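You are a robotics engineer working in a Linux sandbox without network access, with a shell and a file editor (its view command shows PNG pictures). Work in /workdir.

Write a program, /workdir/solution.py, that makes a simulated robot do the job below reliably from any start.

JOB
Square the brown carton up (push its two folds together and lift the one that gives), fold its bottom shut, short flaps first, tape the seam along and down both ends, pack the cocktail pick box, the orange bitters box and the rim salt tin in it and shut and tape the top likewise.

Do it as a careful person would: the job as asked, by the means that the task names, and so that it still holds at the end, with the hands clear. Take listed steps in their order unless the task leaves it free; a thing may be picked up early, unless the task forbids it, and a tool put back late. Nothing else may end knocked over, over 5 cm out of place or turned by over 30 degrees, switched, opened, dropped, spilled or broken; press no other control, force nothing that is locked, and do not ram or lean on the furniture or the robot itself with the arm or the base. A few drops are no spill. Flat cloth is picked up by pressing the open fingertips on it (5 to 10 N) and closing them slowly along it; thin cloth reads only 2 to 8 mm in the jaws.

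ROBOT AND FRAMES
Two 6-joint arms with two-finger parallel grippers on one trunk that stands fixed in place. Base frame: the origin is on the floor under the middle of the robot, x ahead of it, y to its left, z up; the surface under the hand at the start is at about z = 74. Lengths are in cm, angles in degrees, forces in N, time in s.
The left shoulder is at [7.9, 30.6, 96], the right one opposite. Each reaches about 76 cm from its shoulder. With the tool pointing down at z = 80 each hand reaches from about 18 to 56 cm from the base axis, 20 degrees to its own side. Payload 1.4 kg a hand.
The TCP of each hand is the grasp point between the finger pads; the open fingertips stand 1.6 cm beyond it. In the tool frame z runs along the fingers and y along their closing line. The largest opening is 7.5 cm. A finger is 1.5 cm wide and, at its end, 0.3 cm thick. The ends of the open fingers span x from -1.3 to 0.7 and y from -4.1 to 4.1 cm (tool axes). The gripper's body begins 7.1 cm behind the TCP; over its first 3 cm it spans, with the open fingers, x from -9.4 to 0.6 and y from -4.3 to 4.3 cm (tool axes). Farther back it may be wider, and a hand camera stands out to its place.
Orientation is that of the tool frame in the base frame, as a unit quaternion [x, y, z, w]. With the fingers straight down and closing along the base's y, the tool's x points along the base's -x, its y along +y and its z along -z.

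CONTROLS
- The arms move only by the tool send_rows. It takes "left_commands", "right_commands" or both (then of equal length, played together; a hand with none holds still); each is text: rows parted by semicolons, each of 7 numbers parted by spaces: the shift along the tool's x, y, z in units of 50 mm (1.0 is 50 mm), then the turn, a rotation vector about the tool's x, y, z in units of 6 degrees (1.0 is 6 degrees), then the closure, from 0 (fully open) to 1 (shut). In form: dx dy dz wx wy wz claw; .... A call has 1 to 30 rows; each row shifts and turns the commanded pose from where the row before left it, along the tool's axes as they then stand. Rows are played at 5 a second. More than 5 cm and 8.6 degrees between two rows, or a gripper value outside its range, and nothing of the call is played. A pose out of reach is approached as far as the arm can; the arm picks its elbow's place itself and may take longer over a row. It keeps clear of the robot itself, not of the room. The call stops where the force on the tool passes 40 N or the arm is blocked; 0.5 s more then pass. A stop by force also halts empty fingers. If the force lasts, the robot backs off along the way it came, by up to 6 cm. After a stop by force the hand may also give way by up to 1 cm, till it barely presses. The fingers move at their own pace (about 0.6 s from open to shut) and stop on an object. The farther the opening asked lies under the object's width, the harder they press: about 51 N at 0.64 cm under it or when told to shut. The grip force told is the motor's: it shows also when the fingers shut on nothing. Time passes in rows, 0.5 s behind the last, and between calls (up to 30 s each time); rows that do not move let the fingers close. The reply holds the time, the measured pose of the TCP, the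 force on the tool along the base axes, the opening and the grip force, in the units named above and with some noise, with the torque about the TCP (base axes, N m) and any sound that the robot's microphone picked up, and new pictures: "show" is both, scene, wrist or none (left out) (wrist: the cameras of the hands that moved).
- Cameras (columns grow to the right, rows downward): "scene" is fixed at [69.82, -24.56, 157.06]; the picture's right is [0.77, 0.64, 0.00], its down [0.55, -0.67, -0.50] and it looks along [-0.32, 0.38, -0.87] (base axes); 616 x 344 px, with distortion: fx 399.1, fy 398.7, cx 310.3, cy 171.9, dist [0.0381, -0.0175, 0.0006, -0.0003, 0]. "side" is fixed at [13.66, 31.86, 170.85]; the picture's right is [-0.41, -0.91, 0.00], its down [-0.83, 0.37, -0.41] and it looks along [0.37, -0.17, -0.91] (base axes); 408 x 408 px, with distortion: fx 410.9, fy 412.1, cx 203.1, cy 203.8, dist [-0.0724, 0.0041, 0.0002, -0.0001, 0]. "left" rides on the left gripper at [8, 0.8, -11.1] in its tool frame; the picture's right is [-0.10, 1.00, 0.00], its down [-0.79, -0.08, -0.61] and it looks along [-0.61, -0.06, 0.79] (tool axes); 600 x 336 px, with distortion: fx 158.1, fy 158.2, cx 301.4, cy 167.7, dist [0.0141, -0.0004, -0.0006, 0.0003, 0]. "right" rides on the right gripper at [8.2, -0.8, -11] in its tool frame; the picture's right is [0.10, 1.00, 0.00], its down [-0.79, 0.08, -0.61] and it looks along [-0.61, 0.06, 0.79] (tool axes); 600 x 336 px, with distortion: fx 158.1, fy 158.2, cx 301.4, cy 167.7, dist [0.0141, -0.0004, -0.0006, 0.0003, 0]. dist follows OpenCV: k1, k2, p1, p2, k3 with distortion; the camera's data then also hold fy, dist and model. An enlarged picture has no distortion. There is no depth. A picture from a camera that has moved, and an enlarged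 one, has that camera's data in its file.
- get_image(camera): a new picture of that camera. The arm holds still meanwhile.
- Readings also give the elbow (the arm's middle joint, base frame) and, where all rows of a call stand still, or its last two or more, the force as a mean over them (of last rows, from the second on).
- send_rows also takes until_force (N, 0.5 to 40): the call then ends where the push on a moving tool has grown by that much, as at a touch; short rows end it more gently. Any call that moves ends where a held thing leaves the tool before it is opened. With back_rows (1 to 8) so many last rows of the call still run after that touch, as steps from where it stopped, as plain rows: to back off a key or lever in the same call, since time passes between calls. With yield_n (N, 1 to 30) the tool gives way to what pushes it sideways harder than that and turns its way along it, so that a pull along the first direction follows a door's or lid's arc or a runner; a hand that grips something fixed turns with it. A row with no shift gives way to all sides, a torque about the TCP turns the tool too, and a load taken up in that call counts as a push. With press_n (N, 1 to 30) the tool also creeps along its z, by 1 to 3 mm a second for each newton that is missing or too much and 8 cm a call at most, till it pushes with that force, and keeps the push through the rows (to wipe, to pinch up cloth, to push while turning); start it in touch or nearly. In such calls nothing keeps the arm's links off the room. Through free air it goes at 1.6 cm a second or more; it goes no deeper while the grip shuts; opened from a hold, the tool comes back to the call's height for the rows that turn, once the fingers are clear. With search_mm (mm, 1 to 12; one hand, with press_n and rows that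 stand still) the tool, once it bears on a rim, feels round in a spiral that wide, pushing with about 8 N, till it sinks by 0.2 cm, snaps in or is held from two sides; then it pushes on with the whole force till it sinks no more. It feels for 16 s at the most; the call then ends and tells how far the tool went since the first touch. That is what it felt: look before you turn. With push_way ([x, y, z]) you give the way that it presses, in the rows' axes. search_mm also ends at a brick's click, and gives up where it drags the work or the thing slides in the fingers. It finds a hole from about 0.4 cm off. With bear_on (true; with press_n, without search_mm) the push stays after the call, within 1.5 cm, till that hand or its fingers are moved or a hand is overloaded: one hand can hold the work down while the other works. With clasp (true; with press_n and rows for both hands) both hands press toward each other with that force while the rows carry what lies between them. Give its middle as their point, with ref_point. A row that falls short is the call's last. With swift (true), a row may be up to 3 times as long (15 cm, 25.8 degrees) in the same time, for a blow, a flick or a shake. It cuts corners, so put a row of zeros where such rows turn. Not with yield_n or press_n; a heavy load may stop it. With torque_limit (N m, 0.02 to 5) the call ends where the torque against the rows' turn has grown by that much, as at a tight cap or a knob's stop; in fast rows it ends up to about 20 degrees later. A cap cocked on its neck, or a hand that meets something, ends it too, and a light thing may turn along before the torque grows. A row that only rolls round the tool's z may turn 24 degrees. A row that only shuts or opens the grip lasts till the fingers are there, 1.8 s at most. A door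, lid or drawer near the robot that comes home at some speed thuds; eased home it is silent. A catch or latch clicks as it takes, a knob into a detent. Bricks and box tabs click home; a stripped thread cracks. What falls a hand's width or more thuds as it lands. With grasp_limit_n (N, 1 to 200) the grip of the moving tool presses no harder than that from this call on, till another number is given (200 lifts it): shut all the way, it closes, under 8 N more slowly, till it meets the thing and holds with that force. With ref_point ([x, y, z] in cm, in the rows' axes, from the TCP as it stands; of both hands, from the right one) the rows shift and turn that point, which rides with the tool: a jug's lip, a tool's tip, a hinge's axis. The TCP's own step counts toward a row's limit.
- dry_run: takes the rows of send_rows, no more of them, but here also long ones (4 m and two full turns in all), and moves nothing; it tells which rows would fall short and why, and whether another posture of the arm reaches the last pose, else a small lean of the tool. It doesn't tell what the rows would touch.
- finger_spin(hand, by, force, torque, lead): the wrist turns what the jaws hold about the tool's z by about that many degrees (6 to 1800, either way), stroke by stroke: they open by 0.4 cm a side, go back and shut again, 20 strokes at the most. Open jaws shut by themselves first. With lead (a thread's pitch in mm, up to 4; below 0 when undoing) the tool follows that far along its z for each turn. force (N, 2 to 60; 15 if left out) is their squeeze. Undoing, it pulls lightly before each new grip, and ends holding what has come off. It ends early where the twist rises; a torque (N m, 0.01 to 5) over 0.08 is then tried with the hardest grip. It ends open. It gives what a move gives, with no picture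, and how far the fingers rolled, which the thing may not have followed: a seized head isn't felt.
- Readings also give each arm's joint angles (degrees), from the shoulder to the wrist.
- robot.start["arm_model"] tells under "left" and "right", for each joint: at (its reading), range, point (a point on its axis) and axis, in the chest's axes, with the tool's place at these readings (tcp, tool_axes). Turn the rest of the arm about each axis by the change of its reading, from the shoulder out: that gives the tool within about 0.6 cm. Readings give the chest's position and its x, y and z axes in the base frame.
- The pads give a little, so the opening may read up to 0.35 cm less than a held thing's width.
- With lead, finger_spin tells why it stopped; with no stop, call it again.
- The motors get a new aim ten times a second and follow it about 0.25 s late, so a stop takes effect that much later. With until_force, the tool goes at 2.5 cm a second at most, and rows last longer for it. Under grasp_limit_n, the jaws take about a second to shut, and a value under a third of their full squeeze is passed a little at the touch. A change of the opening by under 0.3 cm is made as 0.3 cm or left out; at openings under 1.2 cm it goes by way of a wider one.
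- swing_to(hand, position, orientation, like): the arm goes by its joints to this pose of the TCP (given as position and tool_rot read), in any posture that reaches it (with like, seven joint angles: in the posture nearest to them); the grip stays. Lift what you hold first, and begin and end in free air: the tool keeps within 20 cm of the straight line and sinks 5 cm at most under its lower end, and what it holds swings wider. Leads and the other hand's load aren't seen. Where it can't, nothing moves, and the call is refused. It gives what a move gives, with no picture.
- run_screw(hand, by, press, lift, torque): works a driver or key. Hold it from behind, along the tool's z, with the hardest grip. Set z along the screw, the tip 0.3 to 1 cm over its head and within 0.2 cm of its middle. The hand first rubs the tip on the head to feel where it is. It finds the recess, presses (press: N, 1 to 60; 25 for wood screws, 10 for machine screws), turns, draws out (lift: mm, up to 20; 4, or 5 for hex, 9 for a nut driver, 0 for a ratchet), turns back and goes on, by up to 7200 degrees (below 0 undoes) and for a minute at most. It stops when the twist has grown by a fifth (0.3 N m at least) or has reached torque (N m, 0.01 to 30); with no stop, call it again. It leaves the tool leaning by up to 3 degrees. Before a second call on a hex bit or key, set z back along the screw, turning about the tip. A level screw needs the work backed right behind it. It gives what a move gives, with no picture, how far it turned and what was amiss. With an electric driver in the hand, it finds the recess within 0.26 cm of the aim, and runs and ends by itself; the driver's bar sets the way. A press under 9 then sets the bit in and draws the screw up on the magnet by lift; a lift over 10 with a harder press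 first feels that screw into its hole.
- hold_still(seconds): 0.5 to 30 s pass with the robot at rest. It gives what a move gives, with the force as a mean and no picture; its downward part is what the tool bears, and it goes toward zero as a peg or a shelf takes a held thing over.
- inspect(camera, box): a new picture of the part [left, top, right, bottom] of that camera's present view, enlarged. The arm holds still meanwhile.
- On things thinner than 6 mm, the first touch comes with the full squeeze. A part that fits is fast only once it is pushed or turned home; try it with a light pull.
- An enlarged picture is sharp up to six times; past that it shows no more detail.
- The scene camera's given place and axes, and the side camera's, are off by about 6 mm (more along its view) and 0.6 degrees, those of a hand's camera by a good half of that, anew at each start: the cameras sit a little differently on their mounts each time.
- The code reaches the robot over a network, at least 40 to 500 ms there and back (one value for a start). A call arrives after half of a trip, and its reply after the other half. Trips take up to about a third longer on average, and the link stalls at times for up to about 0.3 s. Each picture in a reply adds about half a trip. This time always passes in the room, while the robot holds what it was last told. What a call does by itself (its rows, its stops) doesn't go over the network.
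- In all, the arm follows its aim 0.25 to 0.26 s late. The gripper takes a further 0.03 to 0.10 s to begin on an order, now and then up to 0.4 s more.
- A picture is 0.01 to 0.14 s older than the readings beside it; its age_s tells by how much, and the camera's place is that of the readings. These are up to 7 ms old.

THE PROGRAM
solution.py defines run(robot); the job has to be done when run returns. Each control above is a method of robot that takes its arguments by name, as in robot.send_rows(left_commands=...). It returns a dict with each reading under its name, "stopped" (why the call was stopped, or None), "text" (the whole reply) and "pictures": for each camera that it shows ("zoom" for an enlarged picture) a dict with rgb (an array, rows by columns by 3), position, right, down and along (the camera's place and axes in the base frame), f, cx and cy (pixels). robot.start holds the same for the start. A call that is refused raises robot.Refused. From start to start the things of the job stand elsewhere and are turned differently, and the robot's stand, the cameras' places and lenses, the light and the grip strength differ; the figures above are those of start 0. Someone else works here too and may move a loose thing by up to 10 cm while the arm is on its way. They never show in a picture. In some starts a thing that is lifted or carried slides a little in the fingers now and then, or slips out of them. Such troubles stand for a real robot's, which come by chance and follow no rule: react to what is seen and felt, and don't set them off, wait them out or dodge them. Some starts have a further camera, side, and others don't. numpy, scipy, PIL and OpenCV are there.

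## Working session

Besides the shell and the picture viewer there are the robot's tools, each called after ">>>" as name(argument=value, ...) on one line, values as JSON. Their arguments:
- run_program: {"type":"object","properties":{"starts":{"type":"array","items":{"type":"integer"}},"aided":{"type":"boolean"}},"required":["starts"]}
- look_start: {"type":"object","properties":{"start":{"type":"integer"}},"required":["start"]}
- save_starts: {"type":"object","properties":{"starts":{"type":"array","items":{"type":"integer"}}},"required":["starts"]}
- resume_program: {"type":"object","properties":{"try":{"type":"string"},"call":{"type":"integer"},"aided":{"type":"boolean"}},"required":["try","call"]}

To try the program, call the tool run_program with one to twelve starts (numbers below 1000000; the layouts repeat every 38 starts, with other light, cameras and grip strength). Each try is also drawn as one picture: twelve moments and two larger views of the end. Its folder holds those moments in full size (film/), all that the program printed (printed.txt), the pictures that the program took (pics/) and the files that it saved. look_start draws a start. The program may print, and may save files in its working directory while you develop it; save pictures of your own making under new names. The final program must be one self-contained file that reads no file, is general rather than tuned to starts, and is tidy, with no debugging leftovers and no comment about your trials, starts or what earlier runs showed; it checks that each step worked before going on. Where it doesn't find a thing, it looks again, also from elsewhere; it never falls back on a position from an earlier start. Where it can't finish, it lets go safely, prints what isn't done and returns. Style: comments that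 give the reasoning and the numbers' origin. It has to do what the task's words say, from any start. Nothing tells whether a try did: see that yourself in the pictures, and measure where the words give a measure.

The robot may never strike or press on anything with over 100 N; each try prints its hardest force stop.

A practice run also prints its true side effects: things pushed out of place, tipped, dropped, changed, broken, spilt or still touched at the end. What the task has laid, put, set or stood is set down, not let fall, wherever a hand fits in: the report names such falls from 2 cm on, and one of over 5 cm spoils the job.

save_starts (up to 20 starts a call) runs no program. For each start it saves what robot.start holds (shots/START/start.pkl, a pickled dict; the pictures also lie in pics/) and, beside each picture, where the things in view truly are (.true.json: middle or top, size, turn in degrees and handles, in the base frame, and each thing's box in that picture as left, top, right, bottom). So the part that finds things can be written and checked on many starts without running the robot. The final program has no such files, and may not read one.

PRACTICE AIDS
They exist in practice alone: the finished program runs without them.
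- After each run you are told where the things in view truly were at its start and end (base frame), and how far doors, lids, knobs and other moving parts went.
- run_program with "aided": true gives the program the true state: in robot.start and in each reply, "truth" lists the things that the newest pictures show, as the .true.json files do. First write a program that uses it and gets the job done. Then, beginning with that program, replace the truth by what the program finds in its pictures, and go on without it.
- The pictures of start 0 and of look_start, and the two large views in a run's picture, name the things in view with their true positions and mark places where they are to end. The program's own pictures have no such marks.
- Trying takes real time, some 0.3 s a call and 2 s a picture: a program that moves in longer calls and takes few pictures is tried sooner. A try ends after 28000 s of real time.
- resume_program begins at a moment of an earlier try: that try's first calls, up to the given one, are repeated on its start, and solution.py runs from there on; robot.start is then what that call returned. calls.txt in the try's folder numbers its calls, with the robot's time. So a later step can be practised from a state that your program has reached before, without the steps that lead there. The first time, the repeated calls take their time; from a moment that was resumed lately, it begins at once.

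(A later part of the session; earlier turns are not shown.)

>>> run_program(starts=[724,727,730,733,736,739,742,745,748,751,754,757])

```text
start 724: the program ran to its end; ended at 1098 s after 472 calls; force stops 0; side effects: none; picture: runs/113_start724/film.png
truly, at the start (base frame, cm): brown carton middle [37.1, 4.4, 74.2], turned -74.0 degrees; cocktail pick box middle [53.5, 39.4, 76.0], turned 143.0 degrees; brown carton inside top [32.8, 3.2, 81.8], turned -74.0 degrees; orange bitters box middle [48.2, 32.1, 76.9], turned 143.0 degrees; rim salt tin middle [59.1, 46.9, 76.8], turned 143.0 degrees; brown carton left bottom flap middle [28.1, 5.0, 74.8], turned to 0.0 degrees (shut 90.0, open 0.0); brown carton front bottom flap middle [28.5, 2.0, 74.2], turned to 0.0 degrees (shut 90.0, open 0.0); brown carton left wall middle [36.3, 7.3, 74.8], turned to 2.0 degrees (shut 90.0, open 0.0); brown carton back bottom flap middle [32.7, -12.5, 75.1], turned to 0.0 degrees (shut 90.0, open 0.0); brown carton back wall middle [41.2, -10.0, 75.1], turned to 178.0 degrees (shut 90.0, open 0.0); brown carton right bottom flap middle [33.9, -15.3, 74.4], turned to -0.0 degrees (shut 90.0, open 0.0); brown carton left top flap middle [44.4, 9.6, 74.8], turned to 0.0 degrees (shut 90.0, open 0.0); brown carton front top flap middle [45.6, 6.8, 74.2], turned to 0.0 degrees (shut 90.0, open 0.0); brown carton right wall middle [42.0, -12.9, 74.4], turned to 2.0 degrees (shut 90.0, open 0.0); brown carton back top flap middle [49.7, -7.6, 75.1], turned to 0.0 degrees (shut 90.0, open 0.0); gift board middle [53.8, 39.8, 74.4], turned 143.0 degrees
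truly, at the end (base frame, cm): brown carton middle [34.4, -5.1, 86.6], turned -30.0 degrees; cocktail pick box middle [53.5, 39.4, 76.0], turned 143.0 degrees; brown carton inside top [38.2, 1.5, 91.1], turned -30.0 degrees; orange bitters box middle [48.2, 32.1, 76.9], turned 143.0 degrees; rim salt tin middle [59.1, 46.9, 76.8], turned 143.0 degrees; brown carton left bottom flap middle [32.5, 4.7, 91.2], turned to 92.4 degrees (shut 90.0, open 0.0); brown carton left wall middle [29.3, 6.7, 86.6], turned to 87.4 degrees (shut 90.0, open 0.0); brown carton front bottom flap middle [36.3, -1.8, 91.7], turned to 90.3 degrees (shut 90.0, open 0.0); brown carton back bottom flap middle [40.7, 4.5, 91.7], turned to 90.4 degrees (shut 90.0, open 0.0); brown carton back wall middle [42.6, 7.8, 86.6], turned to 92.6 degrees (shut 90.0, open 0.0); brown carton left top flap middle [29.3, 6.7, 78.2], turned to 0.1 degrees (shut 90.0, open 0.0); brown carton right bottom flap middle [44.5, -2.0, 91.2], turned to 92.1 degrees (shut 90.0, open 0.0); brown carton front top flap middle [34.4, -5.1, 77.8], turned to 0.7 degrees (shut 90.0, open 0.0); brown carton right wall middle [47.8, -4.0, 86.6], turned to 87.4 degrees (shut 90.0, open 0.0); brown carton back top flap middle [42.6, 7.8, 77.8], turned to 0.8 degrees (shut 90.0, open 0.0); brown carton right top flap middle [47.8, -4.0, 78.2], turned to -0.5 degrees (shut 90.0, open 0.0)
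truly, parts that move: brown carton left bottom flap turns from 90 (shut) to 0 (open) degrees: 0 at the start, 0 to 153.3 on the way, 92.4 at the end; brown carton front bottom flap turns from 90 (shut) to 0 (open) degrees: 0 at the start, -32.8 to 90.4 on the way, 90.3 at the end; brown carton left wall turns from 90 (shut) to 0 (open) degrees: 2 at the start, 2 to 135 on the way, 87.4 at the end; brown carton back bottom flap turns from 90 (shut) to 0 (open) degrees: 0 at the start, 0 to 90.4 on the way, 90.4 at the end; brown carton back wall turns from 90 (shut) to 0 (open) degrees: 178 at the start, 45 to 178 on the way, 92.6 at the end; brown carton right bottom flap turns from 90 (shut) to 0 (open) degrees: -0 at the start, -0 to 153 on the way, 92.1 at the end; brown carton left top flap turns from 90 (shut) to 0 (open) degrees: 0 at the start, 0 to 0.1 on the way, 0.1 at the end; brown carton front top flap turns from 90 (shut) to 0 (open) degrees: 0 at the start, -0.8 to 4.1 on the way, 0.7 at the end
Stopped: the tape gun is lost from sight. Not done: tape the bottom; turn it over; pack the cocktail pick box; pack the orange bitters box; pack the rim salt tin; fold its top shut; tape the top; put the tape gun back

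start 727: the program ran to its end; ended at 1626 s after 663 calls; force stops 0; side effects: none; picture: runs/113_start727/film.png
truly, at the start (base frame, cm): brown carton middle [35.7, 10.9, 74.2], turned -84.0 degrees; cocktail pick box middle [45.3, 38.0, 76.0], turned -115.0 degrees; brown carton inside top [31.3, 10.4, 81.8], turned -84.0 degrees; orange bitters box middle [53.4, 34.1, 76.9], turned -115.0 degrees; rim salt tin middle [36.9, 42.0, 76.8], turned -115.0 degrees; brown carton back bottom flap middle [28.5, -5.0, 75.1], turned to 0.0 degrees (shut 90.0, open 0.0); brown carton front bottom flap middle [26.9, 9.9, 74.2], turned to 0.1 degrees (shut 90.0, open 0.0); brown carton back wall middle [37.4, -4.0, 75.1], turned to 178.0 degrees (shut 90.0, open 0.0); brown carton left bottom flap middle [26.9, 13.0, 74.8], turned to 0.0 degrees (shut 90.0, open 0.0); brown carton left wall middle [35.4, 13.9, 74.8], turned to 2.0 degrees (shut 90.0, open 0.0); gift board middle [44.8, 38.2, 74.4], turned -115.0 degrees; brown carton back top flap middle [46.2, -3.0, 75.1], turned to 0.0 degrees (shut 90.0, open 0.0); brown carton front top flap middle [44.5, 11.9, 74.2], turned to 0.1 degrees (shut 90.0, open 0.0); brown carton left top flap middle [43.8, 14.8, 74.8], turned to 0.0 degrees (shut 90.0, open 0.0); red tape gun middle [38.0, -26.8, 77.8], turned 10.0 degrees; tape gun board middle [38.5, -27.0, 74.4], turned -80.0 degrees
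truly, at the end (base frame, cm): brown carton middle [48.9, 11.0, 79.2], turned -34.0 degrees; brown carton left top flap middle [39.1, 8.4, 83.9], turned to 90.0 degrees (shut 90.0, open 0.0); brown carton left wall middle [35.9, 10.5, 79.2], turned to 88.3 degrees (shut 90.0, open 0.0); brown carton back top flap middle [42.8, 1.2, 84.3], turned to 90.2 degrees (shut 90.0, open 0.0); brown carton front top flap middle [46.8, 7.8, 84.3], turned to 90.3 degrees (shut 90.0, open 0.0); brown carton back wall middle [40.6, -2.0, 79.2], turned to 91.7 degrees (shut 90.0, open 0.0); red tape gun middle [38.2, -26.5, 77.8], turned 11.0 degrees; tape gun board middle [38.5, -27.0, 74.4], turned -80.0 degrees; brown carton right top flap middle [50.4, 0.5, 83.9], turned to 90.0 degrees (shut 90.0, open 0.0); brown carton right wall middle [53.6, -1.5, 79.2], turned to 88.3 degrees (shut 90.0, open 0.0); gift board middle [44.8, 38.2, 74.4], turned -115.0 degrees
truly, parts that move: brown carton back bottom flap turns from 90 (shut) to 0 (open) degrees: 0 at the start, 0 to 90.5 on the way, 90 at the end; brown carton front bottom flap turns from 90 (shut) to 0 (open) degrees: 0.1 at the start, -5.2 to 90.5 on the way, 90 at the end; brown carton back wall turns from 90 (shut) to 0 (open) degrees: 178 at the start, 45 to 178 on the way, 91.7 at the end; brown carton left bottom flap turns from 90 (shut) to 0 (open) degrees: 0 at the start, 0 to 155.9 on the way, 89.7 at the end; brown carton left wall turns from 90 (shut) to 0 (open) degrees: 2 at the start, 2 to 135 on the way, 88.3 at the end; brown carton back top flap turns from 90 (shut) to 0 (open) degrees: 0 at the start, -0.8 to 90.3 on the way, 90.2 at the end; brown carton front top flap turns from 90 (shut) to 0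 (open) degrees: 0.1 at the start, -1.1 to 90.9 on the way, 90.3 at the end; brown carton left top flap turns from 90 (shut) to 0 (open) degrees: 0 at the start, 0 to 121.6 on the way, 90 at the end

start 730: the program ran to its end; ended at 1642 s after 678 calls; force stops 0; side effects: none; picture: runs/113_start730/film.png
truly, at the start (base frame, cm): brown carton middle [42.3, 2.7, 74.2], turned -69.0 degrees; cocktail pick box middle [49.1, 42.5, 76.0], turned 60.0 degrees; brown carton inside top [38.2, 1.1, 81.8], turned -69.0 degrees; orange bitters box middle [41.2, 47.0, 76.9], turned 60.0 degrees; rim salt tin middle [57.1, 37.9, 76.8], turned 60.0 degrees; brown carton left bottom flap middle [33.3, 2.5, 74.8], turned to 0.0 degrees (shut 90.0, open 0.0); brown carton front bottom flap middle [34.0, -0.4, 74.2], turned to 0.0 degrees (shut 90.0, open 0.0); brown carton left wall middle [41.3, 5.5, 74.8], turned to 2.0 degrees (shut 90.0, open 0.0); brown carton back bottom flap middle [39.3, -14.5, 75.1], turned to 0.0 degrees (shut 90.0, open 0.0); brown carton right bottom flap middle [40.7, -17.2, 74.4], turned to -0.0 degrees (shut 90.0, open 0.0); brown carton back wall middle [47.6, -11.4, 75.1], turned to 178.0 degrees (shut 90.0, open 0.0); brown carton left top flap middle [49.2, 8.5, 74.8], turned to 0.0 degrees (shut 90.0, open 0.0); gift board middle [49.5, 42.3, 74.4], turned 60.0 degrees; brown carton front top flap middle [50.7, 5.8, 74.2], turned to 0.0 degrees (shut 90.0, open 0.0); brown carton right wall middle [48.7, -14.2, 74.4], turned to 2.0 degrees (shut 90.0, open 0.0); brown carton back top flap middle [55.9, -8.2, 75.1], turned to 0.0 degrees (shut 90.0, open 0.0)
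truly, at the end (base frame, cm): brown carton middle [47.8, 12.3, 79.2], turned -28.0 degrees; brown carton left top flap middle [38.5, 8.7, 83.9], turned to 90.0 degrees (shut 90.0, open 0.0); brown carton left wall middle [35.0, 10.3, 79.2], turned to 87.5 degrees (shut 90.0, open 0.0); brown carton front top flap middle [46.0, 8.9, 84.3], turned to 90.3 degrees (shut 90.0, open 0.0); brown carton back top flap middle [43.0, 1.8, 84.3], turned to 90.2 degrees (shut 90.0, open 0.0); brown carton back wall middle [41.2, -1.6, 79.2], turned to 92.5 degrees (shut 90.0, open 0.0); brown carton right top flap middle [50.5, 2.0, 83.9], turned to 90.9 degrees (shut 90.0, open 0.0); red tape gun middle [40.9, -34.2, 77.8], turned 5.0 degrees; tape gun board middle [41.3, -34.5, 74.4], turned -86.0 degrees; brown carton right wall middle [54.0, 0.4, 79.2], turned to 87.5 degrees (shut 90.0, open 0.0); gift board middle [49.5, 42.3, 74.4], turned 60.0 degrees
truly, parts that move: brown carton left bottom flap turns from 90 (shut) to 0 (open) degrees: 0 at the start, 0 to 155.5 on the way, 89.7 at the end; brown carton front bottom flap turns from 90 (shut) to 0 (open) degrees: 0 at the start, -11.6 to 90.4 on the way, 90 at the end; brown carton left wall turns from 90 (shut) to 0 (open) degrees: 2 at the start, 2 to 135 on the way, 87.5 at the end; brown carton back bottom flap turns from 90 (shut) to 0 (open) degrees: 0 at the start, 0 to 90.4 on the way, 90 at the end; brown carton right bottom flap turns from 90 (shut) to 0 (open) degrees: -0 at the start, -0 to 153.5 on the way, 89.7 at the end; brown carton back wall turns from 90 (shut) to 0 (open) degrees: 178 at the start, 45 to 178 on the way, 92.5 at the end; brown carton left top flap turns from 90 (shut) to 0 (open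) degrees: 0 at the start, 0 to 120.7 on the way, 90 at the end; brown carton front top flap turns from 90 (shut) to 0 (open) degrees: 0 at the start, -1.2 to 90.4 on the way, 90.3 at the end

start 733: the program ran to its end; ended at 1458 s after 664 calls; force stops 0; side effects: none; picture: runs/113_start733/film.png
truly, at the start (base frame, cm): brown carton middle [34.8, 1.3, 74.2], turned -76.0 degrees; cocktail pick box middle [33.8, 33.5, 76.0], turned 176.0 degrees; brown carton inside top [30.5, 0.2, 81.8], turned -76.0 degrees; orange bitters box middle [33.1, 24.6, 76.9], turned 176.0 degrees; rim salt tin middle [34.4, 42.8, 76.8], turned 176.0 degrees; brown carton left bottom flap middle [25.8, 2.2, 74.8], turned to 0.0 degrees (shut 90.0, open 0.0); brown carton front bottom flap middle [26.2, -0.9, 74.2], turned to 0.0 degrees (shut 90.0, open 0.0); brown carton left wall middle [34.1, 4.2, 74.8], turned to 2.0 degrees (shut 90.0, open 0.0); brown carton back bottom flap middle [29.8, -15.4, 75.1], turned to 0.0 degrees (shut 90.0, open 0.0); brown carton left top flap middle [42.3, 6.3, 74.8], turned to 0.0 degrees (shut 90.0, open 0.0); gift board middle [33.8, 34.0, 74.4], turned 176.0 degrees; brown carton back wall middle [38.4, -13.2, 75.1], turned to 178.0 degrees (shut 90.0, open 0.0); brown carton front top flap middle [43.4, 3.5, 74.2], turned to 0.0 degrees (shut 90.0, open 0.0); brown carton right wall middle [39.2, -16.2, 74.4], turned to 2.0 degrees (shut 90.0, open 0.0); brown carton back top flap middle [47.1, -11.1, 75.1], turned to 0.0 degrees (shut 90.0, open 0.0)
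truly, at the end (base frame, cm): brown carton middle [43.5, 12.4, 79.2], turned -24.0 degrees; brown carton left top flap middle [34.4, 8.2, 83.9], turned to 90.0 degrees (shut 90.0, open 0.0); brown carton left wall middle [30.8, 9.7, 79.2], turned to 87.4 degrees (shut 90.0, open 0.0); brown carton front top flap middle [41.9, 8.9, 84.3], turned to 90.3 degrees (shut 90.0, open 0.0); brown carton back top flap middle [39.3, 1.6, 84.3], turned to 90.2 degrees (shut 90.0, open 0.0); brown carton back wall middle [37.7, -1.9, 79.2], turned to 92.6 degrees (shut 90.0, open 0.0); brown carton right top flap middle [46.8, 2.3, 83.8], turned to 91.4 degrees (shut 90.0, open 0.0); gift board middle [33.8, 34.0, 74.4], turned 176.0 degrees; brown carton right wall middle [50.3, 0.9, 79.2], turned to 87.4 degrees (shut 90.0, open 0.0); red tape gun middle [38.7, -40.9, 77.8], turned 18.0 degrees; tape gun board middle [39.5, -41.4, 74.4], turned -72.0 degrees
truly, parts that move: brown carton left bottom flap turns from 90 (shut) to 0 (open) degrees: 0 at the start, 0 to 154.4 on the way, 89.7 at the end; brown carton front bottom flap turns from 90 (shut) to 0 (open) degrees: 0 at the start, -15.6 to 90.4 on the way, 90 at the end; brown carton left wall turns from 90 (shut) to 0 (open) degrees: 2 at the start, 2 to 135 on the way, 87.4 at the end; brown carton back bottom flap turns from 90 (shut) to 0 (open) degrees: 0 at the start, 0 to 90.4 on the way, 90 at the end; brown carton left top flap turns from 90 (shut) to 0 (open) degrees: 0 at the start, 0 to 122.7 on the way, 90 at the end; brown carton back wall turns from 90 (shut) to 0 (open) degrees: 178 at the start, 45 to 178 on the way, 92.6 at the end; brown carton front top flap turns from 90 (shut) to 0 (open)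 degrees: 0 at the start, -1.1 to 90.6 on the way, 90.3 at the end; brown carton right wall turns from 90 (shut) to 0 (open) degrees: 2 at the start, 2 to 135 on the way, 87.4 at the end

start 736: the program ran to its end; ended at 973 s after 435 calls; force stops 0; side effects: none; picture: runs/113_start736/film.png
truly, at the start (base frame, cm): brown carton middle [47.6, 17.7, 74.2], turned -76.0 degrees; cocktail pick box middle [52.9, 39.5, 76.0], turned 87.0 degrees; brown carton inside top [43.2, 16.7, 81.8], turned -76.0 degrees; orange bitters box middle [43.9, 39.9, 76.9], turned 87.0 degrees; rim salt tin middle [62.2, 39.1, 76.8], turned 87.0 degrees; brown carton back bottom flap middle [42.5, 1.1, 75.1], turned to 0.0 degrees (shut 90.0, open 0.0); brown carton left bottom flap middle [38.6, 18.7, 74.8], turned to 0.0 degrees (shut 90.0, open 0.0); brown carton front bottom flap middle [38.9, 15.7, 74.2], turned to 0.0 degrees (shut 90.0, open 0.0); brown carton left wall middle [46.9, 20.7, 74.8], turned to 2.0 degrees (shut 90.0, open 0.0); gift board middle [53.4, 39.5, 74.4], turned 87.0 degrees; brown carton back wall middle [51.1, 3.2, 75.1], turned to 178.0 degrees (shut 90.0, open 0.0); brown carton left top flap middle [55.1, 22.7, 74.8], turned to 0.0 degrees (shut 90.0, open 0.0); brown carton front top flap middle [56.2, 19.8, 74.2], turned to 0.0 degrees (shut 90.0, open 0.0); brown carton back top flap middle [59.7, 5.3, 75.1], turned to 0.0 degrees (shut 90.0, open 0.0); red tape gun middle [55.4, -22.3, 77.8], turned -5.0 degrees; tape gun board middle [55.8, -22.7, 74.4], turned -95.0 degrees
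truly, at the end (base frame, cm): brown carton middle [46.4, 5.1, 75.7], turned 140.0 degrees; cocktail pick box middle [52.9, 39.5, 76.0], turned 87.0 degrees; brown carton inside top [50.6, 10.1, 81.6], turned 140.0 degrees; orange bitters box middle [43.9, 39.9, 76.9], turned 87.0 degrees; rim salt tin middle [62.2, 39.1, 76.8], turned 87.0 degrees; brown carton right top flap middle [34.3, 7.9, 85.6], turned to -0.0 degrees (shut 90.0, open 0.0); brown carton right wall middle [39.5, 14.0, 83.0], turned to 87.4 degrees (shut 90.0, open 0.0); brown carton back top flap middle [43.5, 2.7, 93.0], turned to 1.0 degrees (shut 90.0, open 0.0); brown carton back wall middle [48.9, 9.1, 90.3], turned to 92.6 degrees (shut 90.0, open 0.0); brown carton right bottom flap middle [45.3, 15.0, 81.7], turned to 90.0 degrees (shut 90.0, open 0.0); brown carton left top flap middle [50.6, -6.0, 85.7], turned to 0.0 degrees (shut 90.0, open 0.0); brown carton front top flap middle [40.9, -1.3, 78.6], turned to 1.3 degrees (shut 90.0, open 0.0); brown carton back bottom flap middle [51.3, 11.9, 85.1], turned to 90.1 degrees (shut 90.0, open 0.0); brown carton front bottom flap middle [50.2, 9.7, 77.8], turned to 90.3 degrees (shut 90.0, open 0.0); brown carton left wall middle [55.8, 0.2, 83.0], turned to 87.4 degrees (shut 90.0, open 0.0); brown carton left bottom flap middle [55.7, 6.0, 81.4], turned to 90.3 degrees (shut 90.0, open 0.0)
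truly, parts that move: brown carton back bottom flap turns from 90 (shut) to 0 (open) degrees: 0 at the start, 0 to 90.4 on the way, 90.1 at the end; brown carton left bottom flap turns from 90 (shut) to 0 (open) degrees: 0 at the start, 0 to 153.1 on the way, 90.3 at the end; brown carton front bottom flap turns from 90 (shut) to 0 (open) degrees: 0 at the start, -2 to 90.4 on the way, 90.3 at the end; brown carton left wall turns from 90 (shut) to 0 (open) degrees: 2 at the start, 2 to 135 on the way, 87.4 at the end; brown carton back wall turns from 90 (shut) to 0 (open) degrees: 178 at the start, 45 to 178 on the way, 92.6 at the end; brown carton left top flap turns from 90 (shut) to 0 (open) degrees: 0 at the start, 0 to 0 on the way, 0 at the end; brown carton front top flap turns from 90 (shut) to 0 (open) degrees: 0 at the start, -4.8 to 1.9 on the way, 1.3 at the end; brown carton back top flap turns from 90 (shut) to 0 (open) degrees: 0 at the start, 0 to 6.8 on the way, 1 at the end
Stopped: the carton does not look as it should. Not done: turn it over; pack the cocktail pick box; pack the orange bitters box; pack the rim salt tin; fold its top shut; tape the top; put the tape gun back

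start 739: the program ran to its end; ended at 1441 s after 689 calls; force stops 0; side effects: none; picture: runs/113_start739/film.png
truly, at the start (base frame, cm): brown carton middle [27.7, 2.5, 74.2], turned -70.0 degrees; cocktail pick box middle [42.8, 29.4, 76.0], turned 69.0 degrees; brown carton inside top [23.5, 0.9, 81.8], turned -70.0 degrees; orange bitters box middle [34.4, 32.6, 76.9], turned 69.0 degrees; rim salt tin middle [51.5, 26.1, 76.8], turned 69.0 degrees; brown carton left wall middle [26.6, 5.3, 74.8], turned to 2.0 degrees (shut 90.0, open 0.0); brown carton left bottom flap middle [18.6, 2.3, 74.8], turned to 0.0 degrees (shut 90.0, open 0.0); brown carton front bottom flap middle [19.3, -0.6, 74.2], turned to 0.0 degrees (shut 90.0, open 0.0); brown carton left top flap middle [34.6, 8.3, 74.8], turned to 0.0 degrees (shut 90.0, open 0.0); brown carton front top flap middle [36.0, 5.6, 74.2], turned to 0.0 degrees (shut 90.0, open 0.0); brown carton back wall middle [32.9, -11.6, 75.1], turned to 178.0 degrees (shut 90.0, open 0.0); brown carton back bottom flap middle [24.6, -14.7, 75.1], turned to 0.0 degrees (shut 90.0, open 0.0); brown carton back top flap middle [41.2, -8.5, 75.1], turned to 0.0 degrees (shut 90.0, open 0.0); brown carton right wall middle [34.0, -14.4, 74.4], turned to 2.0 degrees (shut 90.0, open 0.0); gift board middle [43.3, 29.2, 74.4], turned 69.0 degrees; brown carton right bottom flap middle [26.0, -17.3, 74.4], turned to -0.0 degrees (shut 90.0, open 0.0)
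truly, at the end (base frame, cm): brown carton middle [43.4, -5.1, 79.2], turned -70.0 degrees; brown carton back top flap middle [32.8, -9.6, 84.3], turned to 90.3 degrees (shut 90.0, open 0.0); brown carton right top flap middle [38.5, -14.5, 83.9], turned to 90.0 degrees (shut 90.0, open 0.0); brown carton back wall middle [29.2, -10.9, 79.2], turned to 92.5 degrees (shut 90.0, open 0.0); brown carton front top flap middle [39.8, -6.4, 84.3], turned to 90.3 degrees (shut 90.0, open 0.0); brown carton left top flap middle [34.1, -1.5, 83.9], turned to 90.0 degrees (shut 90.0, open 0.0); brown carton right wall middle [39.9, -18.0, 79.2], turned to 87.5 degrees (shut 90.0, open 0.0); brown carton left wall middle [32.7, 2.1, 79.2], turned to 87.5 degrees (shut 90.0, open 0.0); red tape gun middle [33.9, -43.1, 77.8], turned 1.0 degrees; gift board middle [43.3, 29.2, 74.4], turned 69.0 degrees; tape gun board middle [34.3, -43.4, 74.4], turned -89.0 degrees; carton leaflet middle [63.5, -10.2, 87.3], turned -109.0 degrees
truly, parts that move: brown carton left wall turns from 90 (shut) to 0 (open) degrees: 2 at the start, 2 to 135 on the way, 87.5 at the end; brown carton left bottom flap turns from 90 (shut) to 0 (open) degrees: 0 at the start, 0 to 152.6 on the way, 89.7 at the end; brown carton front bottom flap turns from 90 (shut) to 0 (open) degrees: 0 at the start, -6.3 to 90.4 on the way, 90 at the end; brown carton left top flap turns from 90 (shut) to 0 (open) degrees: 0 at the start, 0 to 122.7 on the way, 90 at the end; brown carton front top flap turns from 90 (shut) to 0 (open) degrees: 0 at the start, 0 to 90.5 on the way, 90.3 at the end; brown carton back wall turns from 90 (shut) to 0 (open) degrees: 178 at the start, 45 to 178 on the way, 92.5 at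 the end; brown carton back bottom flap turns from 90 (shut) to 0 (open) degrees: 0 at the start, 0 to 90.4 on the way, 90 at the end; brown carton back top flap turns from 90 (shut) to 0 (open) degrees: 0 at the start, 0 to 90.3 on the way, 90.3 at the end

start 742: the program ran to its end; ended at 1103 s after 460 calls; force stops 0; side effects: none; picture: runs/113_start742/film.png
truly, at the start (base frame, cm): brown carton middle [34.7, 7.5, 74.2], turned -96.0 degrees; cocktail pick box middle [37.5, 37.3, 76.0], turned 148.0 degrees; brown carton inside top [30.2, 8.0, 81.8], turned -96.0 degrees; orange bitters box middle [32.8, 29.6, 76.9], turned 148.0 degrees; rim salt tin middle [42.5, 45.2, 76.8], turned 148.0 degrees; brown carton back bottom flap middle [24.2, -6.5, 75.1], turned to 0.0 degrees (shut 90.0, open 0.0); brown carton back wall middle [33.1, -7.4, 75.1], turned to 178.0 degrees (shut 90.0, open 0.0); brown carton front bottom flap middle [25.8, 8.4, 74.2], turned to 0.0 degrees (shut 90.0, open 0.0); brown carton left bottom flap middle [26.6, 11.4, 74.8], turned to 0.0 degrees (shut 90.0, open 0.0); brown carton left wall middle [35.0, 10.5, 74.8], turned to 2.0 degrees (shut 90.0, open 0.0); brown carton right wall middle [32.7, -10.4, 74.4], turned to 2.0 degrees (shut 90.0, open 0.0); brown carton back top flap middle [41.9, -8.4, 75.1], turned to 0.0 degrees (shut 90.0, open 0.0); brown carton front top flap middle [43.5, 6.5, 74.2], turned to 0.0 degrees (shut 90.0, open 0.0); brown carton left top flap middle [43.4, 9.6, 74.8], turned to 0.0 degrees (shut 90.0, open 0.0); brown carton right top flap middle [41.2, -11.3, 74.4], turned to -0.0 degrees (shut 90.0, open 0.0); gift board middle [37.8, 37.7, 74.4], turned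 148.0 degrees
truly, at the end (base frame, cm): cocktail pick box middle [37.5, 37.3, 76.0], turned 148.0 degrees; brown carton inside top [30.2, 8.0, 81.8], turned -96.0 degrees; orange bitters box middle [32.8, 29.6, 76.9], turned 148.0 degrees; rim salt tin middle [42.5, 45.2, 76.8], turned 148.0 degrees; brown carton back bottom flap middle [24.2, -6.5, 75.1], turned to 0.0 degrees (shut 90.0, open 0.0); brown carton left bottom flap middle [26.6, 11.4, 74.8], turned to 0.0 degrees (shut 90.0, open 0.0); brown carton front bottom flap middle [25.8, 8.4, 74.2], turned to 0.0 degrees (shut 90.0, open 0.0); brown carton back wall middle [33.1, -7.4, 75.1], turned to 178.0 degrees (shut 90.0, open 0.0); brown carton right wall middle [32.7, -10.4, 74.4], turned to 2.0 degrees (shut 90.0, open 0.0); brown carton left wall middle [35.0, 10.5, 74.8], turned to 2.0 degrees (shut 90.0, open 0.0); brown carton right top flap middle [41.2, -11.3, 74.4], turned to -0.0 degrees (shut 90.0, open 0.0); brown carton back top flap middle [41.9, -8.4, 75.1], turned to 0.0 degrees (shut 90.0, open 0.0); brown carton left top flap middle [43.4, 9.6, 74.8], turned to 0.0 degrees (shut 90.0, open 0.0); brown carton front top flap middle [43.5, 6.5, 74.2], turned to 0.0 degrees (shut 90.0, open 0.0); red tape gun middle [40.0, -31.1, 77.8], turned -16.0 degrees; tape gun board middle [40.3, -31.5, 74.4], turned -106.0 degrees
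truly, parts that move: brown carton back bottom flap turns from 90 (shut) to 0 (open) degrees: 0 at the start, 0 to 0 on the way, 0 at the end; brown carton back wall turns from 90 (shut) to 0 (open) degrees: 178 at the start, 178 to 178 on the way, 178 at the end; brown carton front bottom flap turns from 90 (shut) to 0 (open) degrees: 0 at the start, 0 to 0 on the way, 0 at the end; brown carton left bottom flap turns from 90 (shut) to 0 (open) degrees: 0 at the start, 0 to 0 on the way, 0 at the end; brown carton left wall turns from 90 (shut) to 0 (open) degrees: 2 at the start, 2 to 2 on the way, 2 at the end; brown carton right wall turns from 90 (shut) to 0 (open) degrees: 2 at the start, 2 to 2 on the way, 2 at the end; brown carton back top flap turns from 90 (shut) to 0 (open) degrees: 0 at the start, 0 to 0 on the way, 0 at the end; brown carton front top flap turns from 90 (shut) to 0 (open) degrees: 0 at the start, 0 to 0 on the way, 0 at the end
Stopped: the flat carton is not found. Not done: find the things; square the carton up; fold its bottom shut; tape the bottom; turn it over; pack the cocktail pick box; pack the orange bitters box; pack the rim salt tin; fold its top shut; tape the top; put the tape gun back

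start 745: the program ran to its end; ended at 1431 s after 675 calls; force stops 0; side effects: none; picture: runs/113_start745/film.png
truly, at the start (base frame, cm): brown carton middle [41.0, 9.5, 74.2], turned -85.0 degrees; cocktail pick box middle [43.4, 42.1, 76.0], turned 176.0 degrees; brown carton inside top [36.6, 9.2, 81.8], turned -85.0 degrees; orange bitters box middle [42.7, 33.1, 76.9], turned 176.0 degrees; rim salt tin middle [44.1, 51.4, 76.8], turned 176.0 degrees; brown carton back bottom flap middle [33.4, -6.1, 75.1], turned to 0.0 degrees (shut 90.0, open 0.0); brown carton front bottom flap middle [32.2, 8.8, 74.2], turned to 0.0 degrees (shut 90.0, open 0.0); brown carton left bottom flap middle [32.3, 11.8, 74.8], turned to 0.0 degrees (shut 90.0, open 0.0); brown carton right bottom flap middle [34.1, -9.1, 74.4], turned to -0.0 degrees (shut 90.0, open 0.0); brown carton back wall middle [42.3, -5.4, 75.1], turned to 178.0 degrees (shut 90.0, open 0.0); brown carton left wall middle [40.8, 12.6, 74.8], turned to 2.0 degrees (shut 90.0, open 0.0); brown carton right wall middle [42.6, -8.4, 74.4], turned to 2.0 degrees (shut 90.0, open 0.0); brown carton back top flap middle [51.2, -4.6, 75.1], turned to 0.0 degrees (shut 90.0, open 0.0); brown carton front top flap middle [49.9, 10.3, 74.2], turned to 0.0 degrees (shut 90.0, open 0.0); brown carton left top flap middle [49.2, 13.3, 74.8], turned to 0.0 degrees (shut 90.0, open 0.0); brown carton right top flap middle [51.0, -7.7, 74.4], turned to -0.0 degrees (shut 90.0, open 0.0)
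truly, at the end (base frame, cm): brown carton middle [39.6, -3.1, 79.2], turned 148.0 degrees; brown carton right top flap middle [38.1, 6.7, 83.9], turned to 90.0 degrees (shut 90.0, open 0.0); brown carton right wall middle [35.0, 8.9, 79.2], turned to 92.1 degrees (shut 90.0, open 0.0); brown carton front top flap middle [41.7, 0.1, 84.3], turned to 90.2 degrees (shut 90.0, open 0.0); brown carton back top flap middle [46.3, 6.3, 84.3], turned to 90.3 degrees (shut 90.0, open 0.0); brown carton back wall middle [48.3, 9.5, 79.2], turned to 87.9 degrees (shut 90.0, open 0.0); brown carton left top flap middle [49.8, -0.4, 83.9], turned to 90.0 degrees (shut 90.0, open 0.0); red tape gun middle [47.7, -27.0, 77.8], turned 2.0 degrees; brown carton left wall middle [53.0, -2.5, 79.2], turned to 92.1 degrees (shut 90.0, open 0.0); tape gun board middle [48.3, -27.5, 74.4], turned -89.0 degrees; gift board middle [43.4, 42.6, 74.4], turned 176.0 degrees
truly, parts that move: brown carton back bottom flap turns from 90 (shut) to 0 (open) degrees: 0 at the start, 0 to 90.4 on the way, 90.1 at the end; brown carton front bottom flap turns from 90 (shut) to 0 (open) degrees: 0 at the start, -5.2 to 90.4 on the way, 90 at the end; brown carton left bottom flap turns from 90 (shut) to 0 (open) degrees: 0 at the start, 0 to 154.8 on the way, 89.7 at the end; brown carton right bottom flap turns from 90 (shut) to 0 (open) degrees: -0 at the start, -0 to 154.8 on the way, 89.7 at the end; brown carton back wall turns from 90 (shut) to 0 (open) degrees: 178 at the start, 45 to 178 on the way, 87.9 at the end; brown carton left wall turns from 90 (shut) to 0 (open) degrees: 2 at the start, 2 to 135 on the way, 92.1 at the end; brown carton right wall turns from 90 (shut) to 0 (open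) degrees: 2 at the start, 2 to 135 on the way, 92.1 at the end; brown carton back top flap turns from 90 (shut) to 0 (open) degrees: 0 at the start, 0 to 90.3 on the way, 90.3 at the end

start 748: the program ran to its end; ended at 484 s after 185 calls; force stops 3, the hardest at 59 N; side effects: none; picture: runs/113_start748/film.png
truly, at the start (base frame, cm): brown carton middle [29.8, 12.3, 74.2], turned -90.0 degrees; cocktail pick box middle [27.4, 47.6, 76.0], turned 37.0 degrees; brown carton inside top [25.3, 12.3, 81.8], turned -90.0 degrees; orange bitters box middle [22.0, 54.8, 76.9], turned 37.0 degrees; rim salt tin middle [33.0, 40.2, 76.8], turned 37.0 degrees; brown carton back wall middle [29.8, -2.7, 75.1], turned to 178.0 degrees (shut 90.0, open 0.0); brown carton back bottom flap middle [20.9, -2.7, 75.1], turned to 0.0 degrees (shut 90.0, open 0.0); brown carton right wall middle [29.8, -5.7, 74.4], turned to 2.0 degrees (shut 90.0, open 0.0); brown carton front bottom flap middle [20.9, 12.3, 74.2], turned to 0.0 degrees (shut 90.0, open 0.0); brown carton back top flap middle [38.7, -2.7, 75.1], turned to 0.0 degrees (shut 90.0, open 0.0); brown carton left wall middle [29.8, 15.3, 74.8], turned to 2.0 degrees (shut 90.0, open 0.0); brown carton left bottom flap middle [21.3, 15.3, 74.8], turned to 0.0 degrees (shut 90.0, open 0.0); brown carton right top flap middle [38.3, -5.7, 74.4], turned to -0.0 degrees (shut 90.0, open 0.0); brown carton front top flap middle [38.7, 12.3, 74.2], turned to 0.0 degrees (shut 90.0, open 0.0); brown carton left top flap middle [38.3, 15.3, 74.8], turned to 0.0 degrees (shut 90.0, open 0.0); gift board middle [27.7, 47.2, 74.4], turned 37.0 degrees
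truly, at the end (base frame, cm): cocktail pick box middle [27.4, 47.6, 76.0], turned 37.0 degrees; brown carton inside top [12.9, 11.2, 81.9], turned -54.0 degrees; orange bitters box middle [22.0, 54.8, 76.9], turned 37.0 degrees; rim salt tin middle [33.0, 40.2, 76.8], turned 37.0 degrees; brown carton back bottom flap middle [18.2, -3.5, 75.1], turned to -0.1 degrees (shut 90.0, open 0.0); brown carton left wall middle [14.7, 16.2, 74.8], turned to 2.0 degrees (shut 90.0, open 0.0); brown carton right bottom flap middle [20.3, -5.7, 74.5], turned to 0.3 degrees (shut 90.0, open 0.0); brown carton left bottom flap middle [7.9, 11.2, 74.9], turned to -0.8 degrees (shut 90.0, open 0.0); brown carton left top flap middle [21.6, 21.3, 74.8], turned to 0.4 degrees (shut 90.0, open 0.0); brown carton back wall middle [25.4, 1.8, 75.1], turned to 178.0 degrees (shut 90.0, open 0.0); brown carton front top flap middle [23.7, 19.1, 74.2], turned to -0.0 degrees (shut 90.0, open 0.0); brown carton back top flap middle [32.6, 7.0, 75.1], turned to 0.4 degrees (shut 90.0, open 0.0); brown carton right wall middle [27.2, -0.7, 74.4], turned to 2.0 degrees (shut 90.0, open 0.0); brown carton right top flap middle [34.0, 4.4, 74.4], turned to -0.1 degrees (shut 90.0, open 0.0); red tape gun middle [32.3, -28.9, 77.8], turned 0.0 degrees; tape gun board middle [32.8, -29.2, 74.4], turned -90.0 degrees
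truly, parts that move: brown carton back wall turns from 90 (shut) to 0 (open) degrees: 178 at the start, 177.1 to 178 on the way, 178 at the end; brown carton back bottom flap turns from 90 (shut) to 0 (open) degrees: 0 at the start, -0.1 to 2.1 on the way, -0.1 at the end; brown carton right wall turns from 90 (shut) to 0 (open) degrees: 2 at the start, 2 to 2.9 on the way, 2 at the end; brown carton front bottom flap turns from 90 (shut) to 0 (open) degrees: 0 at the start, 0 to 0.4 on the way, 0.2 at the end; brown carton back top flap turns from 90 (shut) to 0 (open) degrees: 0 at the start, 0 to 0.4 on the way, 0.4 at the end; brown carton left wall turns from 90 (shut) to 0 (open) degrees: 2 at the start, 2 to 2.9 on the way, 2 at the end; brown carton left bottom flap turns from 90 (shut) to 0 (open) degrees: 0 at the start, -0.8 to 0 on the way, -0.8 at the end; brown carton right top flap turns from 90 (shut) to 0 (open) degrees: -0 at the start, -0.1 to 0.1 on the way, -0.1 at the end
Stopped: row 8 (row 8: the arm would meet the robot's body; short by 1.1 cm and 2.0 degrees). Not done: square the carton up; fold its bottom shut; tape the bottom; turn it over; pack the cocktail pick box; pack the orange bitters box; pack the rim salt tin; fold its top shut; tape the top; put the tape gun back

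start 751: the program ran to its end; ended at 1830 s after 715 calls; force stops 0; side effects: none; picture: runs/113_start751/film.png
truly, at the start (base frame, cm): brown carton middle [31.3, 6.4, 74.2], turned -94.0 degrees; cocktail pick box middle [49.5, 35.2, 76.0], turned -144.0 degrees; brown carton inside top [26.9, 6.7, 81.8], turned -94.0 degrees; orange bitters box middle [54.8, 27.9, 76.9], turned -144.0 degrees; rim salt tin middle [44.1, 42.7, 76.8], turned -144.0 degrees; brown carton back wall middle [30.2, -8.5, 75.1], turned to 178.0 degrees (shut 90.0, open 0.0); brown carton back bottom flap middle [21.3, -7.9, 75.1], turned to 0.0 degrees (shut 90.0, open 0.0); brown carton front bottom flap middle [22.5, 7.1, 74.2], turned to 0.0 degrees (shut 90.0, open 0.0); brown carton left wall middle [31.5, 9.4, 74.8], turned to 2.0 degrees (shut 90.0, open 0.0); brown carton left bottom flap middle [23.1, 10.0, 74.8], turned to 0.0 degrees (shut 90.0, open 0.0); brown carton back top flap middle [39.1, -9.2, 75.1], turned to 0.0 degrees (shut 90.0, open 0.0); brown carton front top flap middle [40.2, 5.7, 74.2], turned to 0.0 degrees (shut 90.0, open 0.0); gift board middle [49.2, 35.6, 74.4], turned -144.0 degrees; brown carton left top flap middle [40.0, 8.8, 74.8], turned to 0.0 degrees (shut 90.0, open 0.0); red tape gun middle [39.1, -35.5, 77.8], turned 16.0 degrees; tape gun board middle [39.6, -35.7, 74.4], turned -74.0 degrees
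truly, at the end (base frame, cm): brown carton middle [48.5, 5.9, 79.2], turned -39.0 degrees; brown carton left top flap middle [38.6, 4.1, 83.9], turned to 90.0 degrees (shut 90.0, open 0.0); brown carton back top flap middle [41.6, -3.4, 84.3], turned to 90.2 degrees (shut 90.0, open 0.0); brown carton left wall middle [35.5, 6.4, 79.2], turned to 88.3 degrees (shut 90.0, open 0.0); brown carton back wall middle [39.2, -6.4, 79.2], turned to 91.7 degrees (shut 90.0, open 0.0); brown carton right top flap middle [49.2, -4.6, 83.9], turned to 90.1 degrees (shut 90.0, open 0.0); brown carton front top flap middle [46.1, 2.9, 84.3], turned to 90.3 degrees (shut 90.0, open 0.0); red tape gun middle [40.0, -35.7, 77.8], turned 16.0 degrees; tape gun board middle [39.6, -35.7, 74.4], turned -74.0 degrees; gift board middle [49.2, 35.6, 74.4], turned -144.0 degrees
truly, parts that move: brown carton back wall turns from 90 (shut) to 0 (open) degrees: 178 at the start, 45 to 178 on the way, 91.7 at the end; brown carton back bottom flap turns from 90 (shut) to 0 (open) degrees: 0 at the start, 0 to 90.4 on the way, 90 at the end; brown carton front bottom flap turns from 90 (shut) to 0 (open) degrees: 0 at the start, -2.1 to 90.4 on the way, 90 at the end; brown carton left wall turns from 90 (shut) to 0 (open) degrees: 2 at the start, 2 to 135 on the way, 88.3 at the end; brown carton left bottom flap turns from 90 (shut) to 0 (open) degrees: 0 at the start, 0 to 151.7 on the way, 89.7 at the end; brown carton back top flap turns from 90 (shut) to 0 (open) degrees: 0 at the start, 0 to 90.3 on the way, 90.2 at the end; brown carton front top flap turns from 90 (shut) to 0 (open) degrees: 0 at the start, -0.6 to 90.4 on the way, 90.3 at the end; brown carton left top flap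 turns from 90 (shut) to 0 (open) degrees: 0 at the start, 0 to 120.8 on the way, 90 at the end

start 754: the program ran to its end; ended at 1409 s after 692 calls; force stops 0; side effects: none; picture: runs/113_start754/film.png
truly, at the start (base frame, cm): brown carton middle [36.8, -3.7, 74.2], turned -87.0 degrees; cocktail pick box middle [39.1, 22.5, 76.0], turned -72.0 degrees; brown carton inside top [32.3, -3.9, 81.8], turned -87.0 degrees; orange bitters box middle [47.7, 25.3, 76.9], turned -72.0 degrees; rim salt tin middle [30.3, 19.6, 76.8], turned -72.0 degrees; red tape gun middle [37.0, -38.6, 77.8], turned -3.0 degrees; gift board middle [38.7, 22.3, 74.4], turned -72.0 degrees; tape gun board middle [37.4, -39.0, 74.4], turned -93.0 degrees; brown carton back wall middle [37.5, -18.6, 75.1], turned to 178.0 degrees (shut 90.0, open 0.0); brown carton back top flap middle [46.4, -18.2, 75.1], turned to 0.0 degrees (shut 90.0, open 0.0); brown carton back bottom flap middle [28.6, -19.0, 75.1], turned to 0.0 degrees (shut 90.0, open 0.0); brown carton left wall middle [36.6, -0.6, 74.8], turned to 2.0 degrees (shut 90.0, open 0.0); brown carton left bottom flap middle [28.2, -1.0, 74.8], turned to 0.0 degrees (shut 90.0, open 0.0); brown carton left top flap middle [45.1, -0.2, 74.8], turned to 0.0 degrees (shut 90.0, open 0.0); brown carton front top flap middle [45.7, -3.2, 74.2], turned to 0.0 degrees (shut 90.0, open 0.0); brown carton front bottom flap middle [27.9, -4.1, 74.2], turned to 0.0 degrees (shut 90.0, open 0.0)
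truly, at the end (base frame, cm): brown carton middle [48.3, -1.3, 79.2], turned -47.0 degrees; brown carton left top flap middle [38.3, -1.6, 83.9], turned to 90.0 degrees (shut 90.0, open 0.0); brown carton left wall middle [35.6, 1.1, 79.2], turned to 87.5 degrees (shut 90.0, open 0.0); brown carton back top flap middle [40.2, -9.6, 84.3], turned to 90.2 degrees (shut 90.0, open 0.0); brown carton front top flap middle [45.5, -3.9, 84.3], turned to 90.3 degrees (shut 90.0, open 0.0); brown carton back wall middle [37.4, -12.2, 79.2], turned to 92.5 degrees (shut 90.0, open 0.0); brown carton right top flap middle [47.4, -11.9, 83.9], turned to 90.0 degrees (shut 90.0, open 0.0); gift board middle [38.7, 22.3, 74.4], turned -72.0 degrees; brown carton right wall middle [50.1, -14.6, 79.2], turned to 87.5 degrees (shut 90.0, open 0.0); red tape gun middle [36.9, -38.6, 77.8], turned -2.0 degrees; tape gun board middle [37.4, -38.9, 74.4], turned -93.0 degrees
truly, parts that move: brown carton back wall turns from 90 (shut) to 0 (open) degrees: 178 at the start, 45 to 178 on the way, 92.5 at the end; brown carton back top flap turns from 90 (shut) to 0 (open) degrees: 0 at the start, -1.9 to 90.3 on the way, 90.2 at the end; brown carton back bottom flap turns from 90 (shut) to 0 (open) degrees: 0 at the start, 0 to 90.4 on the way, 90 at the end; brown carton left wall turns from 90 (shut) to 0 (open) degrees: 2 at the start, 2 to 135 on the way, 87.5 at the end; brown carton left bottom flap turns from 90 (shut) to 0 (open) degrees: 0 at the start, 0 to 152.4 on the way, 89.7 at the end; brown carton left top flap turns from 90 (shut) to 0 (open) degrees: 0 at the start, 0 to 121.4 on the way, 90 at the end; brown carton front top flap turns from 90 (shut) to 0 (open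) degrees: 0 at the start, -1.3 to 90.4 on the way, 90.3 at the end; brown carton front bottom flap turns from 90 (shut) to 0 (open) degrees: 0 at the start, -33.6 to 90.4 on the way, 90 at the end

start 757: the program ran to its end; ended at 1820 s after 833 calls; force stops 1, the hardest at 49 N; side effects: none; picture: runs/113_start757/film.png
truly, at the start (base frame, cm): brown carton middle [26.2, -18.0, 74.2], turned -125.0 degrees; cocktail pick box middle [44.6, 3.4, 76.0], turned 16.0 degrees; brown carton inside top [22.5, -15.4, 81.8], turned -125.0 degrees; orange bitters box middle [42.1, 12.1, 76.9], turned 16.0 degrees; rim salt tin middle [47.2, -5.5, 76.8], turned 16.0 degrees; brown carton left top flap middle [34.8, -20.4, 74.8], turned to 0.0 degrees (shut 90.0, open 0.0); brown carton front top flap middle [33.4, -23.1, 74.2], turned to 0.0 degrees (shut 90.0, open 0.0); brown carton left wall middle [27.9, -15.5, 74.8], turned to 2.0 degrees (shut 90.0, open 0.0); gift board middle [44.8, 3.0, 74.4], turned 16.0 degrees; brown carton back top flap middle [24.8, -35.3, 75.1], turned to 0.0 degrees (shut 90.0, open 0.0); brown carton back wall middle [17.5, -30.2, 75.1], turned to 178.0 degrees (shut 90.0, open 0.0); brown carton left bottom flap middle [21.0, -10.6, 74.8], turned to 0.0 degrees (shut 90.0, open 0.0); brown carton front bottom flap middle [18.9, -12.8, 74.2], turned to 0.0 degrees (shut 90.0, open 0.0); brown carton back bottom flap middle [10.3, -25.1, 75.1], turned to 0.0 degrees (shut 90.0, open 0.0); carton leaflet middle [52.1, -49.1, 87.3], turned -140.0 degrees
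truly, at the end (base frame, cm): brown carton middle [43.6, -7.1, 79.2], turned -64.0 degrees; brown carton back top flap middle [33.5, -12.7, 84.3], turned to 90.2 degrees (shut 90.0, open 0.0); brown carton right top flap middle [39.7, -17.0, 83.9], turned to 90.0 degrees (shut 90.0, open 0.0); brown carton left top flap middle [34.0, -4.5, 83.9], turned to 90.0 degrees (shut 90.0, open 0.0); brown carton back wall middle [30.0, -14.3, 79.2], turned to 92.4 degrees (shut 90.0, open 0.0); brown carton front top flap middle [40.2, -8.8, 84.3], turned to 90.3 degrees (shut 90.0, open 0.0); brown carton right wall middle [41.4, -20.4, 79.2], turned to 87.6 degrees (shut 90.0, open 0.0); brown carton left wall middle [32.2, -1.1, 79.2], turned to 87.6 degrees (shut 90.0, open 0.0); gift board middle [47.8, 6.0, 74.4], turned 25.0 degrees
truly, parts that move: brown carton left top flap turns from 90 (shut) to 0 (open) degrees: 0 at the start, 0 to 146.9 on the way, 90 at the end; brown carton front top flap turns from 90 (shut) to 0 (open) degrees: 0 at the start, -0.4 to 90.3 on the way, 90.3 at the end; brown carton left wall turns from 90 (shut) to 0 (open) degrees: 2 at the start, 2 to 135 on the way, 87.6 at the end; brown carton back top flap turns from 90 (shut) to 0 (open) degrees: 0 at the start, -2.9 to 90.3 on the way, 90.2 at the end; brown carton back wall turns from 90 (shut) to 0 (open) degrees: 178 at the start, 45 to 178 on the way, 92.4 at the end; brown carton left bottom flap turns from 90 (shut) to 0 (open) degrees: 0 at the start, 0 to 154 on the way, 89.7 at the end; brown carton front bottom flap turns from 90 (shut) to 0 (open) degrees: 0 at the start, 0 to 90.4 on the way, 90 at the end; brown carton back bottom flap turns from 90 (shut) to 0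 (open) degrees: 0 at the start, -1.6 to 90.4 on the way, 90 at the end
```

```bash
cd /workdir; ls runs | tail -15; for s in 724 736 742 748; do echo == $s; cat runs/113_start$s/printed.txt | tail -12; ls runs/113_start$s/pics | wc -l; done
```

```text
111_start630
111_start633
112_start603
113_start724
113_start727
113_start730
113_start733
113_start736
113_start739
113_start742
113_start745
113_start748
113_start751
113_start754
113_start757
== 724
Stopped: the tape gun is lost from sight. Not done: tape the bottom; turn it over; pack the cocktail pick box; pack the orange bitters box; pack the rim salt tin; fold its top shut; tape the top; put the tape gun back
408
== 736
Stopped: the carton does not look as it should. Not done: turn it over; pack the cocktail pick box; pack the orange bitters box; pack the rim salt tin; fold its top shut; tape the top; put the tape gun back
390
== 742
Stopped: the flat carton is not found. Not done: find the things; square the carton up; fold its bottom shut; tape the bottom; turn it over; pack the cocktail pick box; pack the orange bitters box; pack the rim salt tin; fold its top shut; tape the top; put the tape gun back
440
== 748
Stopped: row 8 (row 8: the arm would meet the robot's body; short by 1.1 cm and 2.0 degrees). Not done: square the carton up; fold its bottom shut; tape the bottom; turn it over; pack the cocktail pick box; pack the orange bitters box; pack the rim salt tin; fold its top shut; tape the top; put the tape gun back
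180
```

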